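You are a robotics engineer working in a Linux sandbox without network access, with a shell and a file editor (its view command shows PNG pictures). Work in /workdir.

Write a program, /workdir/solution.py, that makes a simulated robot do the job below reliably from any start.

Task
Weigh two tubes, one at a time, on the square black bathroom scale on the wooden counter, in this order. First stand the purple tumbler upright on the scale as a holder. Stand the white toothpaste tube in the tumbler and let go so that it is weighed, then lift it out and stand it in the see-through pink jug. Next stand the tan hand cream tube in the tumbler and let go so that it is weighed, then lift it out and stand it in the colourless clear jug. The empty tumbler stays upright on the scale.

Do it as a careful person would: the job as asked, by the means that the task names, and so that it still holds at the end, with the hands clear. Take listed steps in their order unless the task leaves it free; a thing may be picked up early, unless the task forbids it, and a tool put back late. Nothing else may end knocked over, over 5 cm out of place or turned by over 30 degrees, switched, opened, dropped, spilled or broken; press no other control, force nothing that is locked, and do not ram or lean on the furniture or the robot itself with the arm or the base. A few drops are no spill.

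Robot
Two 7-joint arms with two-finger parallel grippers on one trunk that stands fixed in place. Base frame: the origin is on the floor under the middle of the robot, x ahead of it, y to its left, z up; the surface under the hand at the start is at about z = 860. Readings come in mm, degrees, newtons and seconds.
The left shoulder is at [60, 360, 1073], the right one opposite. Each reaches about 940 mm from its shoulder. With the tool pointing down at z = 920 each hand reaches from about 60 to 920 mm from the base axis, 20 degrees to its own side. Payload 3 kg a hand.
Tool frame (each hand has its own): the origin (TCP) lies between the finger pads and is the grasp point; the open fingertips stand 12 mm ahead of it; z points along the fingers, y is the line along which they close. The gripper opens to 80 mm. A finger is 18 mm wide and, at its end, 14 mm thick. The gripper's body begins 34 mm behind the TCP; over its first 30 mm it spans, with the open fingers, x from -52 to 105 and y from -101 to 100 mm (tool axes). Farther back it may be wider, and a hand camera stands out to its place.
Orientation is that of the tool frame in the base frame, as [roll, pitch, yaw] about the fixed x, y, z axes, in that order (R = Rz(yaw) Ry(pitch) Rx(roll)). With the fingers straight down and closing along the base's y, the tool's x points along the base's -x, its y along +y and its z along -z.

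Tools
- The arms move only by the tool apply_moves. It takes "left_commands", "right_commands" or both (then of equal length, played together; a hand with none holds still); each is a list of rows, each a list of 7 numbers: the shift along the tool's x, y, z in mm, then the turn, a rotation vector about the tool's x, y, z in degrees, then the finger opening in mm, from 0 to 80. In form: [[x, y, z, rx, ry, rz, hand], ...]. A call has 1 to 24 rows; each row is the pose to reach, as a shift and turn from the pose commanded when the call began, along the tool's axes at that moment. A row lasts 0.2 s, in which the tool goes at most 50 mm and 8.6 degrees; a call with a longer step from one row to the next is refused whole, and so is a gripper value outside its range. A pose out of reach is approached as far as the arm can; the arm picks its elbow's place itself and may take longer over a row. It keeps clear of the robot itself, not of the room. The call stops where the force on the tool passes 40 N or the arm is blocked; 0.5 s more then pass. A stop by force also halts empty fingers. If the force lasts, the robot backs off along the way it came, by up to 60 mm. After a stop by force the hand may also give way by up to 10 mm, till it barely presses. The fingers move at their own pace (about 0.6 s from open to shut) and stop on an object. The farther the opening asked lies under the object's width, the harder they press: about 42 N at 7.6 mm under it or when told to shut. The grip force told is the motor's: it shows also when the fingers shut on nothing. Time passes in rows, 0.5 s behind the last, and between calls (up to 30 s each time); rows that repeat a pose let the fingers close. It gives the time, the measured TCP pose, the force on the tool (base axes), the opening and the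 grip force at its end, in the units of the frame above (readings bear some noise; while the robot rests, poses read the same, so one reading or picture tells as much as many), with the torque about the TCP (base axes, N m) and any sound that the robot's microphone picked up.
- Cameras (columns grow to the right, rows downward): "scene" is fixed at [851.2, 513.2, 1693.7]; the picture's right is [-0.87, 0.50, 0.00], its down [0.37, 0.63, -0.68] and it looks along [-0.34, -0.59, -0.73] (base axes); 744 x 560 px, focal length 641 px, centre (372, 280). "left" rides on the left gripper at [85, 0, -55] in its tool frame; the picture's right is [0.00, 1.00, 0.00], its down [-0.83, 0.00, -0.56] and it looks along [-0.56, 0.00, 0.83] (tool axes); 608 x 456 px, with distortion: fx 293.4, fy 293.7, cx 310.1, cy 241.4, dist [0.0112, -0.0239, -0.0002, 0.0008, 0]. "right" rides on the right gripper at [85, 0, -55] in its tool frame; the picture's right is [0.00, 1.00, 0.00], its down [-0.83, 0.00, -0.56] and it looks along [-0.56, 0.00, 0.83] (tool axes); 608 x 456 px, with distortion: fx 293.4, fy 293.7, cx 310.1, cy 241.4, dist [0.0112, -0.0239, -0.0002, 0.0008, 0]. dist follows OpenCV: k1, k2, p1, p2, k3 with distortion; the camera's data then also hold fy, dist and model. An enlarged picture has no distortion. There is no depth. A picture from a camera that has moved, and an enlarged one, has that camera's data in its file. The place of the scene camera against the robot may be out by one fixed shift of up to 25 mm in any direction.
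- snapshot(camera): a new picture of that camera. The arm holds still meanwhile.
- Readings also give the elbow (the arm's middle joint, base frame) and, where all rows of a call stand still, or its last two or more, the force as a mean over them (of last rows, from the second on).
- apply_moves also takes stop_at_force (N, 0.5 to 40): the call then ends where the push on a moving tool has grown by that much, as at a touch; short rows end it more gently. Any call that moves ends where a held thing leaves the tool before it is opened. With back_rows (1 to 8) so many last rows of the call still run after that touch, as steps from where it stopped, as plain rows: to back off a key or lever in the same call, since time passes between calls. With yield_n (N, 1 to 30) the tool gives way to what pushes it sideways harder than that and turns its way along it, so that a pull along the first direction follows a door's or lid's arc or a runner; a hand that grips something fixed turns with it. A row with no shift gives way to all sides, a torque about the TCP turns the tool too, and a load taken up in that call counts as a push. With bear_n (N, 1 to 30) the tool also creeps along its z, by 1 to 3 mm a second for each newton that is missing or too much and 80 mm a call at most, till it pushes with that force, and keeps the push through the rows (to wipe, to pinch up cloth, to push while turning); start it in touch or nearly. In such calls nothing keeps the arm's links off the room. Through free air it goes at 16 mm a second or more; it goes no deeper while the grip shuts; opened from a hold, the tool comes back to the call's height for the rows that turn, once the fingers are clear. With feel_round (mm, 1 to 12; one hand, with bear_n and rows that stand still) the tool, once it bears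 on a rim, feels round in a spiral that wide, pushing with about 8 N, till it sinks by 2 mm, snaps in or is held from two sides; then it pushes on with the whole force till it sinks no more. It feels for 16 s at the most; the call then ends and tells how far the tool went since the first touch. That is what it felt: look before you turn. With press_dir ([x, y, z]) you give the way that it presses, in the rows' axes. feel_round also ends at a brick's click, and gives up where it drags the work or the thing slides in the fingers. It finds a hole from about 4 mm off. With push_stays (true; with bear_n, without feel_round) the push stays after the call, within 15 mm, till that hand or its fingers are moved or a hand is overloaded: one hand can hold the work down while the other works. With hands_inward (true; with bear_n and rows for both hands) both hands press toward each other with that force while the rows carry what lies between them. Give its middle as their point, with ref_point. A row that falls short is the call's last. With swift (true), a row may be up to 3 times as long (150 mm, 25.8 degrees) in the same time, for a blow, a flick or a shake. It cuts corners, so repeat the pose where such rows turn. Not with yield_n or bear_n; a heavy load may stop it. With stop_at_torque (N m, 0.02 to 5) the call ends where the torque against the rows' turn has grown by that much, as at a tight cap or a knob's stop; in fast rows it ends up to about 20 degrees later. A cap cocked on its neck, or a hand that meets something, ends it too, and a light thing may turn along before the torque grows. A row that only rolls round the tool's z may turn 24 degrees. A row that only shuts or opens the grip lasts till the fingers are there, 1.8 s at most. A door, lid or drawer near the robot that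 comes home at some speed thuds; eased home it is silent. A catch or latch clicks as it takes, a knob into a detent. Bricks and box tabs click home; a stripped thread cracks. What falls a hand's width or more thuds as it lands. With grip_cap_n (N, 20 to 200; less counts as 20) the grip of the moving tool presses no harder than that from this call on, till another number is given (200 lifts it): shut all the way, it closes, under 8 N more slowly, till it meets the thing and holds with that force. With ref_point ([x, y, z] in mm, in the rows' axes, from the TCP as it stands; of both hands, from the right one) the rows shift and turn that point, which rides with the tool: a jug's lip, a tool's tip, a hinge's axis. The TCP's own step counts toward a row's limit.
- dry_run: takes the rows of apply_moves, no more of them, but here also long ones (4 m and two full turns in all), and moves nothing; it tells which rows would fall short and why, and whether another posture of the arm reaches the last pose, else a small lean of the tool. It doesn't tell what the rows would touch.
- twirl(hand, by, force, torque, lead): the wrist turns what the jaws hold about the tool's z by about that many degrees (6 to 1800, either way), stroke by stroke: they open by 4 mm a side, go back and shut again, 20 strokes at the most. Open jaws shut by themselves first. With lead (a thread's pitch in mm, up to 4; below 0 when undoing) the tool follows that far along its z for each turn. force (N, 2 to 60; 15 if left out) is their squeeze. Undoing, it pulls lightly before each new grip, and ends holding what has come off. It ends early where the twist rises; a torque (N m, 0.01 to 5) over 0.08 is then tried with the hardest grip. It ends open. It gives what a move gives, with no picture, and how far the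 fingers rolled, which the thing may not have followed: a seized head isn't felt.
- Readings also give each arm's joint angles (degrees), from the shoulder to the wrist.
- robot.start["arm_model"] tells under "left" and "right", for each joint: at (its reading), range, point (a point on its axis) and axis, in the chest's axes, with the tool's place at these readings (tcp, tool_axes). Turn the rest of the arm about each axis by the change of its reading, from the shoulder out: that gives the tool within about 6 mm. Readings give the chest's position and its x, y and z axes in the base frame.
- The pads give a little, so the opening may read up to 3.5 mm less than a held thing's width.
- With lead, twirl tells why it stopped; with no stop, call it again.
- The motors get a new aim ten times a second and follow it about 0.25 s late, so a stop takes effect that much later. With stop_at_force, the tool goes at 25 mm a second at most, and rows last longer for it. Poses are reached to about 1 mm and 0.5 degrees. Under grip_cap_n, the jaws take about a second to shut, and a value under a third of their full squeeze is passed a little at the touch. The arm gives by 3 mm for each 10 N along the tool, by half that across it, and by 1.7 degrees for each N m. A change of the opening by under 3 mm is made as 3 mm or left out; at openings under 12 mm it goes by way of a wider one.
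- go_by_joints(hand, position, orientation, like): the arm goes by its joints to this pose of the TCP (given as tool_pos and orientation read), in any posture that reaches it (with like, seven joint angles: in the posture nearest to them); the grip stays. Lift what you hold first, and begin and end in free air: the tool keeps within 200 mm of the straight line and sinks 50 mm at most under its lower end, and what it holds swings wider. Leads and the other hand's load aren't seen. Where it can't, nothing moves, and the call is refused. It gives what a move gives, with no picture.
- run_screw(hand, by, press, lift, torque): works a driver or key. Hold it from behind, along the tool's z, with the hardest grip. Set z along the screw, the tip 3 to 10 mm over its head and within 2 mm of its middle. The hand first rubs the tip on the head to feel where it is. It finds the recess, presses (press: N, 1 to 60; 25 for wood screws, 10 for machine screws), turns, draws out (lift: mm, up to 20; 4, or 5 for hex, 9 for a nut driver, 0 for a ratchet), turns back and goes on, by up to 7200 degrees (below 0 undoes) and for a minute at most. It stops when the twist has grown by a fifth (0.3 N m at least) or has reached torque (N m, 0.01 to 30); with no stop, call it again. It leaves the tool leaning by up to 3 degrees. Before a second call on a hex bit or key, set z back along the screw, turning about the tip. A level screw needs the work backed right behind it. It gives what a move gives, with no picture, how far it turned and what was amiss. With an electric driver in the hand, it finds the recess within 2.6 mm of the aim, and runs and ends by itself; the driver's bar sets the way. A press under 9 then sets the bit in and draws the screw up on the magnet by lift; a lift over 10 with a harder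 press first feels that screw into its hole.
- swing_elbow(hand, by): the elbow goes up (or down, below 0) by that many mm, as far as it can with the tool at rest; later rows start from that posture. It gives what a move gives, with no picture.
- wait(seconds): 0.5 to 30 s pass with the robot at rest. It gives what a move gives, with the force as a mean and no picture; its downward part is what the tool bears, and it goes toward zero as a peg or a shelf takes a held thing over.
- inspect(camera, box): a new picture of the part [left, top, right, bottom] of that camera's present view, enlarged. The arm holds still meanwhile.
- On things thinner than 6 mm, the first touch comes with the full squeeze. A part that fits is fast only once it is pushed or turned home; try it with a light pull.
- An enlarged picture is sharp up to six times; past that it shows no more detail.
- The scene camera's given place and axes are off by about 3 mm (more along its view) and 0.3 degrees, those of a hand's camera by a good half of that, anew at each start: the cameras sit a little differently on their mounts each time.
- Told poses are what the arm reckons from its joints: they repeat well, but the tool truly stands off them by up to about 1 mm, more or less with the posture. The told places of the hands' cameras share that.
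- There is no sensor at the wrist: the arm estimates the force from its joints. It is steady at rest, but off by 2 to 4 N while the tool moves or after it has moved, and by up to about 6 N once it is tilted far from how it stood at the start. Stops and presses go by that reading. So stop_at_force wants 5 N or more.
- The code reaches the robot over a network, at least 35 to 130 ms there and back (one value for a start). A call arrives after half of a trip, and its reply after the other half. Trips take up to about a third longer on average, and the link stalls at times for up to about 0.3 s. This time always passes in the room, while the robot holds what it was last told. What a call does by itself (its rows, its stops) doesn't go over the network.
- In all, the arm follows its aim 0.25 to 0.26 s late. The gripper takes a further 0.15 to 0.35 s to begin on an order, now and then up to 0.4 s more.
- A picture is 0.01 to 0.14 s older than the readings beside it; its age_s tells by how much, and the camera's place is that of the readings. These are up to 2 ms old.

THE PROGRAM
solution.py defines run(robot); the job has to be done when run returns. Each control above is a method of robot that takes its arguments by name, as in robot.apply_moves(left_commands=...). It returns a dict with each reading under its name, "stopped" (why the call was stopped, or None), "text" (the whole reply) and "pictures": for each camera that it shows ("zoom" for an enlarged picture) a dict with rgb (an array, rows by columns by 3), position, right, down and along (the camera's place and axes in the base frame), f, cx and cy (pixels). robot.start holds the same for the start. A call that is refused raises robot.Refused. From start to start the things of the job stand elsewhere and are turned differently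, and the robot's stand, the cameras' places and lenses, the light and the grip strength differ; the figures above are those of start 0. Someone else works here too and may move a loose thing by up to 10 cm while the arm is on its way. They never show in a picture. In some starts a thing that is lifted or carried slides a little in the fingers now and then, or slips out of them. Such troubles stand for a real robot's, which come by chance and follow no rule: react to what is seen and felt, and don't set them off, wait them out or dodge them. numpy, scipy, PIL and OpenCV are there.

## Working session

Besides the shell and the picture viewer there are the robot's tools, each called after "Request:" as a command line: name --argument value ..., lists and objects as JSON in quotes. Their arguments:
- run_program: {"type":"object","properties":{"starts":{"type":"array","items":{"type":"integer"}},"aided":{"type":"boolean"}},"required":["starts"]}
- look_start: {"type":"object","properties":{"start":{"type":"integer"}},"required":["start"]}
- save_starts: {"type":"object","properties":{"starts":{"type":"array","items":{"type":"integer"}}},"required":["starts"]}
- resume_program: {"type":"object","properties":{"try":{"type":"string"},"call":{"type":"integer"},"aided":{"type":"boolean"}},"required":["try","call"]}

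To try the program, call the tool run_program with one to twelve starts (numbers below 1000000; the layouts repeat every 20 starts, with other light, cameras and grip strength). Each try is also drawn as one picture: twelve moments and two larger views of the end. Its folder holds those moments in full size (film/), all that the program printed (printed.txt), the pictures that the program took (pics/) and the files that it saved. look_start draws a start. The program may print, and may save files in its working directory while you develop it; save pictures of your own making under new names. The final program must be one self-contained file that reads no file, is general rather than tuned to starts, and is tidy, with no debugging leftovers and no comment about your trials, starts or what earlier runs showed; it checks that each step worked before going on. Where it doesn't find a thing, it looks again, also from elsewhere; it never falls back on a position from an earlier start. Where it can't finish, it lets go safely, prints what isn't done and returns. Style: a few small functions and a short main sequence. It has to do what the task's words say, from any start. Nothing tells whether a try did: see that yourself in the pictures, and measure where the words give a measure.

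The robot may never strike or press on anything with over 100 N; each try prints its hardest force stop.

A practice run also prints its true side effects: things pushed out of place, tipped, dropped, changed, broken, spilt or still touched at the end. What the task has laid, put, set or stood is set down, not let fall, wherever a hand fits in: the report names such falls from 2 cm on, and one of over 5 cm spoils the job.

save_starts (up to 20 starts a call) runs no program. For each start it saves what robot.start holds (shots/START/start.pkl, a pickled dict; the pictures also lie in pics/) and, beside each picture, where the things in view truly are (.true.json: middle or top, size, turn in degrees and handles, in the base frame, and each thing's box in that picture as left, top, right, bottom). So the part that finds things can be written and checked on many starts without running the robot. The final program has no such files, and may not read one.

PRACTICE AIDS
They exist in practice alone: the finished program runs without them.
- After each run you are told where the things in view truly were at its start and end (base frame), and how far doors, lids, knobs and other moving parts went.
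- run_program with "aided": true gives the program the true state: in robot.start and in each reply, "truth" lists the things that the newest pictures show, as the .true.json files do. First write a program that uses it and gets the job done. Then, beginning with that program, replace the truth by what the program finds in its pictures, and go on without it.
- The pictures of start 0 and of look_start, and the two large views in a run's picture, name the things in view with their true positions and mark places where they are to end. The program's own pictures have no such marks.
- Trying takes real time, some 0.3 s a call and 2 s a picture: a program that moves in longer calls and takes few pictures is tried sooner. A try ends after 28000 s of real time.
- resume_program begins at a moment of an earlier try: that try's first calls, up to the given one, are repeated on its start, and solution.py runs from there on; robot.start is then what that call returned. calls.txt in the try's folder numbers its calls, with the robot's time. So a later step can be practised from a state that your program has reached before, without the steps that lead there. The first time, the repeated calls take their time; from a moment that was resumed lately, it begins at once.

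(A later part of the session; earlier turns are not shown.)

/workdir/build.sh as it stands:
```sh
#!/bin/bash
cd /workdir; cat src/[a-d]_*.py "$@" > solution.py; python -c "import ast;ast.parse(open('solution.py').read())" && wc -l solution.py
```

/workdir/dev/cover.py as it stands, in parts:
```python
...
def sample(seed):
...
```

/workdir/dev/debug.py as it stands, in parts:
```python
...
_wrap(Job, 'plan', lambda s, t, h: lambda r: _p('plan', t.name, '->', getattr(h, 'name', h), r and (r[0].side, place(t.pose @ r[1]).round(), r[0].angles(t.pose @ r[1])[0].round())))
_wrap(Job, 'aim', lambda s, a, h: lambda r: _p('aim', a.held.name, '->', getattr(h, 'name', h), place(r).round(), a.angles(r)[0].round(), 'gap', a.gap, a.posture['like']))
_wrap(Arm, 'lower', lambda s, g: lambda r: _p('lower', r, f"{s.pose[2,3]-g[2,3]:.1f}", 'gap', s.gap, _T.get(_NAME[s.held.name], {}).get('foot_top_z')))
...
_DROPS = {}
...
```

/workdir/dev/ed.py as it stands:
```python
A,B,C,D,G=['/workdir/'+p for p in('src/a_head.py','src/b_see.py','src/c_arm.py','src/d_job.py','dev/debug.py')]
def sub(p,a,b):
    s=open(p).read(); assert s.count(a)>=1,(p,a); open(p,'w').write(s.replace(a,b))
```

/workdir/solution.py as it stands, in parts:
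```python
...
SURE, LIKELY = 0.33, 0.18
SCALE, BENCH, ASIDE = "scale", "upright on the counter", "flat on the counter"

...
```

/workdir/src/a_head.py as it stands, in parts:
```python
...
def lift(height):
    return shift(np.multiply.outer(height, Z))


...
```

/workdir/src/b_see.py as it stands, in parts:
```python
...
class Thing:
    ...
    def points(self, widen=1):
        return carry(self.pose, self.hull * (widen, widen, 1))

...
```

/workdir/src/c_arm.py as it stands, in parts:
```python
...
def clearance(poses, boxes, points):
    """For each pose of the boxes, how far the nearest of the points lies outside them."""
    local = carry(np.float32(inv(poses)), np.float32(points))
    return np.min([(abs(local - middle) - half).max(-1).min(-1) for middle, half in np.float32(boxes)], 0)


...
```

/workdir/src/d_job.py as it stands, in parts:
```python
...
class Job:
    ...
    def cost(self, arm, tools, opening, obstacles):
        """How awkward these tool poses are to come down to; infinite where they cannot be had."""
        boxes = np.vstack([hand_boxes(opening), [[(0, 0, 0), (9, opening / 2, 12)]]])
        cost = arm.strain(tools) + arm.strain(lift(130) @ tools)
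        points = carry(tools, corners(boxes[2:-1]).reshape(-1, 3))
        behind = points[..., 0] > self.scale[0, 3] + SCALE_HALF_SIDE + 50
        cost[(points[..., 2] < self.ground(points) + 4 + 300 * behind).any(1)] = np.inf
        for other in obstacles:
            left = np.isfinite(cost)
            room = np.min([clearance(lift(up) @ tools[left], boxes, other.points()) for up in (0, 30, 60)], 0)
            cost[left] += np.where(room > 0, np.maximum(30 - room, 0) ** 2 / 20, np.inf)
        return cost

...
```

```bash
cd /workdir/dev && python - <<'EOF'
from ed import *
sub(D,'''            left = np.isfinite(cost)
            room = np.min([clearance(lift(up) @ tools[left], boxes, other.points()) for up in (0, 30, 60)], 0)
            cost[left] +=''','''            viable = np.isfinite(cost)
            room = np.min([clearance(lift(up) @ tools[viable], boxes, other.points()) for up in (0, 30, 60)], 0)
            cost[viable] +=''')
sub(G,"'gap', a.gap, a.posture['like']))","'gap', a.gap))")
EOF
cd .. && cat > dev/drops.py <<'EOF'
import random as _rd
_DROPS.update({k: _rd.uniform(0.6, 0.95) for k in _rd.sample([('tumbler', 'scale'), ('toothpaste', 'tumbler'), ('toothpaste', 'pink jug'), ('hand cream', 'tumbler'), ('hand cream', 'clear jug')], 3)})
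EOF
./build.sh dev/debug.py dev/drops.py
```

```text
886 solution.py
```

Request:
run_program --starts '[62,65,68,71,76,79]' --aided true

```text
start 62: the program ran to its end; ended at 705 s after 311 calls; force stops 0; side effects: none; picture: runs/015_start62/film.png
truly, at the start (base frame, mm): tumbler middle [598.0, -39.0, 912.0], turned 12.0 degrees; bathroom scale pan top [622.0, -300.0, 884.0], turned 90.0 degrees; toothpaste tube middle [520.0, 80.0, 935.0], turned -123.0 degrees; water mug middle [750.0, -22.0, 917.0], turned 90.0 degrees; hand cream tube middle [583.0, 214.0, 922.0], turned -116.0 degrees; water mug middle [710.0, 204.0, 917.0], turned -116.0 degrees; dehumidifier switch middle [942.0, -265.0, 1128.0], turned to -0.0 degrees (shut 0.0, open 24.0); bathroom scale middle [640.0, -300.0, 872.0], turned 90.0 degrees; polishing pad middle [845.0, -250.0, 875.0]; open beeswax tin middle [830.0, -380.0, 871.0], turned -90.0 degrees; dehumidifier middle [1020.0, -200.0, 1012.0], turned -90.0 degrees
truly, at the end (base frame, mm): tumbler middle [582.0, -232.0, 936.0], turned 11.0 degrees; bathroom scale pan top [622.0, -300.0, 884.0], turned 90.0 degrees; toothpaste tube middle [738.0, -96.0, 932.0], turned -32.0 degrees; water mug middle [744.0, -62.0, 917.0], turned 79.0 degrees; hand cream tube middle [719.0, 225.0, 926.0], turned -60.0 degrees; water mug middle [710.0, 204.0, 917.0], turned -116.0 degrees; label printer switch middle [650.0, 485.0, 903.0], turned to 0.0 degrees (shut 0.0, open 24.0); label printer print button middle [650.0, 438.0, 901.0], slid to -0.0 (shut 0.0, open 2.0); label printer middle [690.0, 460.0, 880.0], turned -90.0 degrees; label printer tape lid middle [726.0, 460.0, 905.0], turned to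 -0.0 degrees (shut 0.0, open 100.0); carbon monoxide alarm test button middle [660.0, 672.0, 891.0], slid to -0.0 (shut 0.0, open 2.0)
truly, parts that move: dehumidifier switch turns from 0 (shut) to 24 (open) degrees: -0 at the start, -0 to -0 on the way, -0 at the end; label printer switch turns from 0 (shut) to 24 (open) degrees: 0 at the start, 0 to 0 on the way, 0 at the end; label printer print button slides from 0 (shut) to 2 (open) mm: -0 at the start, -0 to -0 on the way, -0 at the end; label printer tape lid turns from 0 (shut) to 100 (open) degrees: -0 at the start, -0 to -0 on the way, -0 at the end; carbon monoxide alarm test button slides from 0 (shut) to 2 (open) mm: -0 at the start, -0 to -0 on the way, -0 at the end; shoe dryer timer turns from 0 (shut) to 180 (open) degrees: 0 at the start, 0 to 0 on the way, 0 at the end; labels drawer slides from 0 (shut) to 465 (open) mm: 0 at the start, 0 to 0 on the way, 0 at the end
Looking again: the toothpaste slipped from the fingers.
Looking again: the toothpaste slipped from the fingers.
Looking again: the hand cream slipped from the fingers.
Looking again: the right hand met something.
Looking again: the right arm cannot reach that far.
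Looking again: the right arm cannot reach that far.
Looking again: the left hand met something.
Done.

start 65: the program ran to its end; ended at 713 s after 315 calls; force stops 0; side effects: none; picture: runs/015_start65/film.png
truly, at the start (base frame, mm): tumbler middle [595.0, -91.0, 912.0], turned 50.0 degrees; bathroom scale pan top [672.0, -350.0, 884.0], turned 90.0 degrees; toothpaste tube middle [628.0, 112.0, 935.0], turned -14.0 degrees; water mug middle [800.0, -72.0, 917.0], turned 90.0 degrees; hand cream tube middle [607.0, 215.0, 922.0], turned -153.0 degrees; water mug middle [765.0, 129.0, 917.0], turned -52.0 degrees; label printer print button middle [700.0, 388.0, 901.0], slid to -0.0 (shut 0.0, open 2.0); label printer switch middle [699.0, 435.0, 903.0], turned to 0.0 degrees (shut 0.0, open 24.0); label printer tape lid middle [776.0, 410.0, 905.0], turned to -0.0 degrees (shut 0.0, open 100.0); label printer middle [740.0, 410.0, 880.0], turned -90.0 degrees; bathroom scale middle [690.0, -350.0, 872.0], turned 90.0 degrees; carbon monoxide alarm test button middle [710.0, 622.0, 891.0], slid to -0.0 (shut 0.0, open 2.0)
truly, at the end (base frame, mm): tumbler middle [605.0, -253.0, 936.0], turned 52.0 degrees; bathroom scale pan top [672.0, -350.0, 884.0], turned 90.0 degrees; toothpaste tube middle [797.0, -94.0, 939.0], turned 8.0 degrees; water mug middle [800.0, -72.0, 917.0], turned 90.0 degrees; hand cream tube middle [767.0, 156.0, 926.0], turned 132.0 degrees; water mug middle [770.0, 136.0, 917.0], turned -77.0 degrees; label printer switch middle [699.0, 435.0, 903.0], turned to 0.0 degrees (shut 0.0, open 24.0); label printer print button middle [700.0, 388.0, 901.0], slid to -0.0 (shut 0.0, open 2.0)
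truly, parts that move: label printer print button slides from 0 (shut) to 2 (open) mm: -0 at the start, -0 to -0 on the way, -0 at the end; label printer switch turns from 0 (shut) to 24 (open) degrees: 0 at the start, 0 to 0 on the way, 0 at the end; label printer tape lid turns from 0 (shut) to 100 (open) degrees: -0 at the start, -0 to -0 on the way, -0 at the end; carbon monoxide alarm test button slides from 0 (shut) to 2 (open) mm: -0 at the start, -0 to -0 on the way, -0 at the end; shoe dryer timer turns from 0 (shut) to 180 (open) degrees: 0 at the start, 0 to 0 on the way, 0 at the end; labels drawer slides from 0 (shut) to 465 (open) mm: 0 at the start, 0 to 0 on the way, 0 at the end; dehumidifier switch turns from 0 (shut) to 24 (open) degrees: -0 at the start, -0 to -0 on the way, -0 at the end
Looking again: the tumbler slipped from the fingers.
Looking again: the tumbler is not where it was.
Looking again: the toothpaste slipped from the fingers.
Looking again: the hand cream slipped from the fingers.
Done.

start 68: the program ran to its end; ended at 831 s after 358 calls; force stops 0; side effects: none; picture: runs/015_start68/film.png
truly, at the start (base frame, mm): tumbler middle [516.0, -20.0, 912.0], turned 87.0 degrees; bathroom scale pan top [622.0, -300.0, 884.0], turned 90.0 degrees; toothpaste tube middle [606.0, -23.0, 935.0], turned -54.0 degrees; water mug middle [750.0, -22.0, 917.0], turned 90.0 degrees; hand cream tube middle [552.0, 165.0, 922.0], turned 4.0 degrees; water mug middle [699.0, 154.0, 917.0], turned -24.0 degrees; bathroom scale middle [640.0, -300.0, 872.0], turned 90.0 degrees; dehumidifier switch middle [942.0, -265.0, 1128.0], turned to -0.0 degrees (shut 0.0, open 24.0); polishing pad middle [845.0, -250.0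, 875.0]; label printer print button middle [650.0, 438.0, 901.0], slid to -0.0 (shut 0.0, open 2.0)
truly, at the end (base frame, mm): tumbler middle [587.0, -244.0, 936.0], turned 87.0 degrees; bathroom scale pan top [622.0, -300.0, 884.0], turned 90.0 degrees; toothpaste tube middle [747.0, -42.0, 939.0], turned -151.0 degrees; water mug middle [751.0, -25.0, 917.0], turned 91.0 degrees; hand cream tube middle [680.0, 158.0, 926.0], turned 26.0 degrees; water mug middle [699.0, 154.0, 917.0], turned -24.0 degrees; label printer switch middle [650.0, 485.0, 903.0], turned to 0.0 degrees (shut 0.0, open 24.0); label printer print button middle [650.0, 438.0, 901.0], slid to -0.0 (shut 0.0, open 2.0); label printer middle [690.0, 460.0, 880.0], turned -90.0 degrees; label printer tape lid middle [726.0, 460.0, 905.0], turned to -0.0 degrees (shut 0.0, open 100.0); carbon monoxide alarm test button middle [660.0, 672.0, 891.0], slid to -0.0 (shut 0.0, open 2.0)
truly, parts that move: dehumidifier switch turns from 0 (shut) to 24 (open) degrees: -0 at the start, -0 to -0 on the way, -0 at the end; label printer print button slides from 0 (shut) to 2 (open) mm: -0 at the start, -0 to -0 on the way, -0 at the end; label printer switch turns from 0 (shut) to 24 (open) degrees: 0 at the start, 0 to 0 on the way, 0 at the end; label printer tape lid turns from 0 (shut) to 100 (open) degrees: -0 at the start, -0 to -0 on the way, -0 at the end; carbon monoxide alarm test button slides from 0 (shut) to 2 (open) mm: -0 at the start, -0 to -0 on the way, -0 at the end; shoe dryer timer turns from 0 (shut) to 180 (open) degrees: 0 at the start, 0 to 0 on the way, 0 at the end; labels drawer slides from 0 (shut) to 465 (open) mm: 0 at the start, 0 to 0 on the way, 0 at the end
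Looking again: the toothpaste slipped from the fingers.
Looking again: the toothpaste slipped from the fingers.
Looking again: the hand cream slipped from the fingers.
Looking again: there is no room to set the hand cream down.
Done.

start 71: the program ran to its end; ended at 1142 s after 365 calls; force stops 0; side effects: pink mug was pushed out of place; picture: runs/015_start71/film.png
truly, at the start (base frame, mm): tumbler middle [501.0, 64.0, 912.0], turned -149.0 degrees; bathroom scale pan top [572.0, -250.0, 884.0], turned 90.0 degrees; toothpaste tube middle [498.0, 153.0, 935.0], turned -17.0 degrees; water mug middle [663.0, 22.0, 917.0], turned -86.0 degrees; hand cream tube middle [488.0, 298.0, 922.0], turned 178.0 degrees; water mug middle [615.0, 268.0, 917.0], turned 105.0 degrees; dehumidifier switch middle [892.0, -215.0, 1128.0], turned to -0.0 degrees (shut 0.0, open 24.0); bathroom scale middle [590.0, -250.0, 872.0], turned 90.0 degrees; polishing pad middle [795.0, -200.0, 875.0]; dehumidifier middle [970.0, -150.0, 1012.0], turned -90.0 degrees; open beeswax tin middle [780.0, -330.0, 871.0], turned -90.0 degrees; shoe dryer timer middle [850.0, 60.0, 958.0], turned to 0.0 degrees (shut 0.0, open 180.0); label printer print button middle [600.0, 488.0, 901.0], slid to -0.0 (shut 0.0, open 2.0); dehumidifier tank middle [945.0, -150.0, 913.0], turned -90.0 degrees; label printer switch middle [599.0, 535.0, 903.0], turned to 0.0 degrees (shut 0.0, open 24.0)
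truly, at the end (base frame, mm): tumbler middle [576.0, -237.0, 936.0], turned -149.0 degrees; bathroom scale pan top [572.0, -250.0, 884.0], turned 90.0 degrees; toothpaste tube middle [740.0, -45.0, 873.0], turned -94.0 degrees; water mug middle [696.0, 23.0, 917.0], turned -18.0 degrees; hand cream tube middle [488.0, 298.0, 922.0], turned 178.0 degrees; water mug middle [615.0, 268.0, 917.0], turned 105.0 degrees; label printer switch middle [599.0, 535.0, 903.0], turned to 0.0 degrees (shut 0.0, open 24.0); label printer print button middle [600.0, 488.0, 901.0], slid to -0.0 (shut 0.0, open 2.0); label printer middle [640.0, 510.0, 880.0], turned -90.0 degrees; label printer tape lid middle [676.0, 510.0, 905.0], turned to -0.0 degrees (shut 0.0, open 100.0); face cloth middle [612.0, -682.0, 863.0], its own corners [[503.0, -544.0, 863.0], [474.0, -781.0, 863.0], [713.0, -813.0, 863.0], [743.0, -576.0, 863.0]], 100% lying open
truly, parts that move: dehumidifier switch turns from 0 (shut) to 24 (open) degrees: -0 at the start, -0 to -0 on the way, -0 at the end; shoe dryer timer turns from 0 (shut) to 180 (open) degrees: 0 at the start, 0 to 0 on the way, 0 at the end; label printer print button slides from 0 (shut) to 2 (open) mm: -0 at the start, -0 to -0 on the way, -0 at the end; label printer switch turns from 0 (shut) to 24 (open) degrees: 0 at the start, 0 to 0 on the way, 0 at the end; label printer tape lid turns from 0 (shut) to 100 (open) degrees: -0 at the start, -0 to -0 on the way, -0 at the end; carbon monoxide alarm test button slides from 0 (shut) to 2 (open) mm: -0 at the start, -0 to -0 on the way, -0 at the end
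Looking again: the toothpaste slipped from the fingers.
Looking again: there is no room to set the toothpaste down.
Looking again: the toothpaste slipped from the fingers.
Looking again: there is no way to grip the toothpaste.
Looking again: there is no way to grip the toothpaste.
Looking again: there is no way to grip the toothpaste.
Looking again: there is no way to grip the toothpaste.
Looking again: there is no way to grip the toothpaste.
Looking again: there is no way to grip the toothpaste.
Looking again: there is no way to grip the toothpaste.
Looking again: there is no way to grip the toothpaste.
Looking again: there is no way to grip the toothpaste.
Looking again: there is no way to grip the toothpaste.
Looking again: there is no way to grip the toothpaste.
Not done: the toothpaste does not stand in or on the pink jug.

start 76: the program ran to its end; ended at 1265 s after 446 calls; force stops 0; side effects: hand cream tube on the floor; picture: runs/015_start76/film.png
truly, at the start (base frame, mm): tumbler middle [591.0, 24.0, 912.0], turned 176.0 degrees; bathroom scale pan top [672.0, -300.0, 884.0], turned 90.0 degrees; toothpaste tube middle [570.0, 102.0, 935.0], turned -142.0 degrees; water mug middle [756.0, -28.0, 917.0], turned -81.0 degrees; hand cream tube middle [619.0, 220.0, 922.0], turned 178.0 degrees; water mug middle [776.0, 180.0, 917.0], turned 79.0 degrees; bathroom scale middle [690.0, -300.0, 872.0], turned 90.0 degrees; label printer print button middle [700.0, 438.0, 901.0], slid to -0.0 (shut 0.0, open 2.0); label printer switch middle [700.0, 485.0, 903.0], turned to 0.0 degrees (shut 0.0, open 24.0)
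truly, at the end (base frame, mm): tumbler middle [610.0, -218.0, 936.0], turned -169.0 degrees; bathroom scale pan top [672.0, -300.0, 884.0], turned 90.0 degrees; toothpaste tube middle [752.0, -10.0, 939.0], turned 134.0 degrees; water mug middle [756.0, -28.0, 917.0], turned -81.0 degrees; hand cream tube middle [293.0, -213.0, 13.0], turned -71.0 degrees; water mug middle [774.0, 177.0, 917.0], turned 83.0 degrees; label printer switch middle [700.0, 486.0, 903.0], turned to -0.0 degrees (shut 0.0, open 24.0); label printer print button middle [700.0, 439.0, 901.0], slid to -0.0 (shut 0.0, open 2.0)
truly, parts that move: label printer print button slides from 0 (shut) to 2 (open) mm: -0 at the start, -0 to -0 on the way, -0 at the end; label printer switch turns from 0 (shut) to 24 (open) degrees: 0 at the start, 0 to 0 on the way, -0 at the end; shoe dryer timer turns from 0 (shut) to 180 (open) degrees: 0 at the start, 0 to 0 on the way, 0 at the end; labels drawer slides from 0 (shut) to 465 (open) mm: 0 at the start, 0 to 0 on the way, 0 at the end; dehumidifier switch turns from 0 (shut) to 24 (open) degrees: -0 at the start, -0 to -0 on the way, -0 at the end; label printer tape lid turns from 0 (shut) to 100 (open) degrees: -0 at the start, -0 to -0 on the way, -0 at the end; sewing drawer slides from 0 (shut) to 465 (open) mm: 0 at the start, 0 to 0 on the way, 0 at the end; carbon monoxide alarm test button slides from 0 (shut) to 2 (open) mm: -0 at the start, -0 to -0 on the way, -0 at the end
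Looking again: the tumbler slipped from the fingers.
Looking again: the tumbler slipped from the fingers.
Looking again: the hand cream slipped from the fingers.
Looking again: there is no room to set the hand cream down.
Looking again: the hand cream slipped from the fingers.
Looking again: the hand cream slipped from the fingers.
Looking again: the fingers missed the hand cream.
Looking again: the hand cream is not where it was.
Done.

start 79: the program ran to its end; ended at 2346 s after 643 calls; force stops 1, the hardest at 40 N; side effects: hand cream tube on the floor; picture: runs/015_start79/film.png
truly, at the start (base frame, mm): tumbler middle [466.0, -3.0, 912.0], turned 98.0 degrees; bathroom scale pan top [572.0, -250.0, 884.0], turned 90.0 degrees; toothpaste tube middle [466.0, 76.0, 935.0], turned -106.0 degrees; water mug middle [700.0, 28.0, 917.0], turned 90.0 degrees; hand cream tube middle [519.0, 177.0, 922.0], turned -121.0 degrees; water mug middle [649.0, 220.0, 917.0], turned 51.0 degrees; dehumidifier switch middle [892.0, -215.0, 1128.0], turned to -0.0 degrees (shut 0.0, open 24.0); label printer print button middle [600.0, 488.0, 901.0], slid to -0.0 (shut 0.0, open 2.0); bathroom scale middle [590.0, -250.0, 872.0], turned 90.0 degrees; label printer tape lid middle [676.0, 510.0, 905.0], turned to -0.0 degrees (shut 0.0, open 100.0); label printer switch middle [600.0, 535.0, 903.0], turned to 0.0 degrees (shut 0.0, open 24.0)
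truly, at the end (base frame, mm): tumbler middle [578.0, -244.0, 936.0], turned 129.0 degrees; bathroom scale pan top [572.0, -250.0, 884.0], turned 90.0 degrees; toothpaste tube middle [715.0, -17.0, 939.0], turned 166.0 degrees; water mug middle [716.0, 3.0, 917.0], turned 81.0 degrees; hand cream tube middle [383.0, -73.0, 13.0], turned 64.0 degrees; water mug middle [649.0, 220.0, 917.0], turned 51.0 degrees; label printer switch middle [600.0, 535.0, 903.0], turned to 0.0 degrees (shut 0.0, open 24.0); label printer print button middle [600.0, 488.0, 901.0], slid to -0.0 (shut 0.0, open 2.0); label printer middle [640.0, 510.0, 880.0], turned -90.0 degrees; label printer tape lid middle [676.0, 510.0, 905.0], turned to -0.0 degrees (shut 0.0, open 100.0); face cloth middle [611.0, -682.0, 863.0], its own corners [[503.0, -545.0, 863.0], [474.0, -781.0, 863.0], [713.0, -814.0, 863.0], [742.0, -576.0, 863.0]], 100% lying open
truly, parts that move: dehumidifier switch turns from 0 (shut) to 24 (open) degrees: -0 at the start, -0 to -0 on the way, -0 at the end; label printer print button slides from 0 (shut) to 2 (open) mm: -0 at the start, -0 to -0 on the way, -0 at the end; label printer tape lid turns from 0 (shut) to 100 (open) degrees: -0 at the start, -0 to -0 on the way, -0 at the end; label printer switch turns from 0 (shut) to 24 (open) degrees: 0 at the start, 0 to 0 on the way, 0 at the end; carbon monoxide alarm test button slides from 0 (shut) to 2 (open) mm: -0 at the start, -0 to -0 on the way, -0 at the end; shoe dryer timer turns from 0 (shut) to 180 (open) degrees: 0 at the start, 0 to 0 on the way, 0 at the end; carbon monoxide alarm battery lid turns from 0 (shut) to 120 (open) degrees: -0 at the start, -0 to -0 on the way, -0 at the end; kettle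 switch turns from 0 (shut) to 14 (open) degrees: 0 at the start, 0 to 0 on the way, 0 at the end
Looking again: the tumbler slipped from the fingers.
Looking again: the right hand met something.
Looking again: the right hand met something.
Looking again: the toothpaste slipped from the fingers.
Looking again: the left hand met something.
Looking again: the toothpaste slipped from the fingers.
Looking again: the hand cream slipped from the fingers.
Looking again: the hand cream is not where it was.
Looking again: the hand cream is not where it was.
Looking again: the hand cream is not where it was.
Looking again: the hand cream is not where it was.
Looking again: I cannot see the hand cream.
Looking again: the hand cream is not where it was.
Looking again: I cannot see the hand cream.
Looking again: I cannot see the hand cream.
Looking again: I cannot see the hand cream.
Looking again: I cannot see the hand cream.
Looking again: I cannot see the hand cream.
Not done: the hand cream does not stand in or on the tumbler.
```

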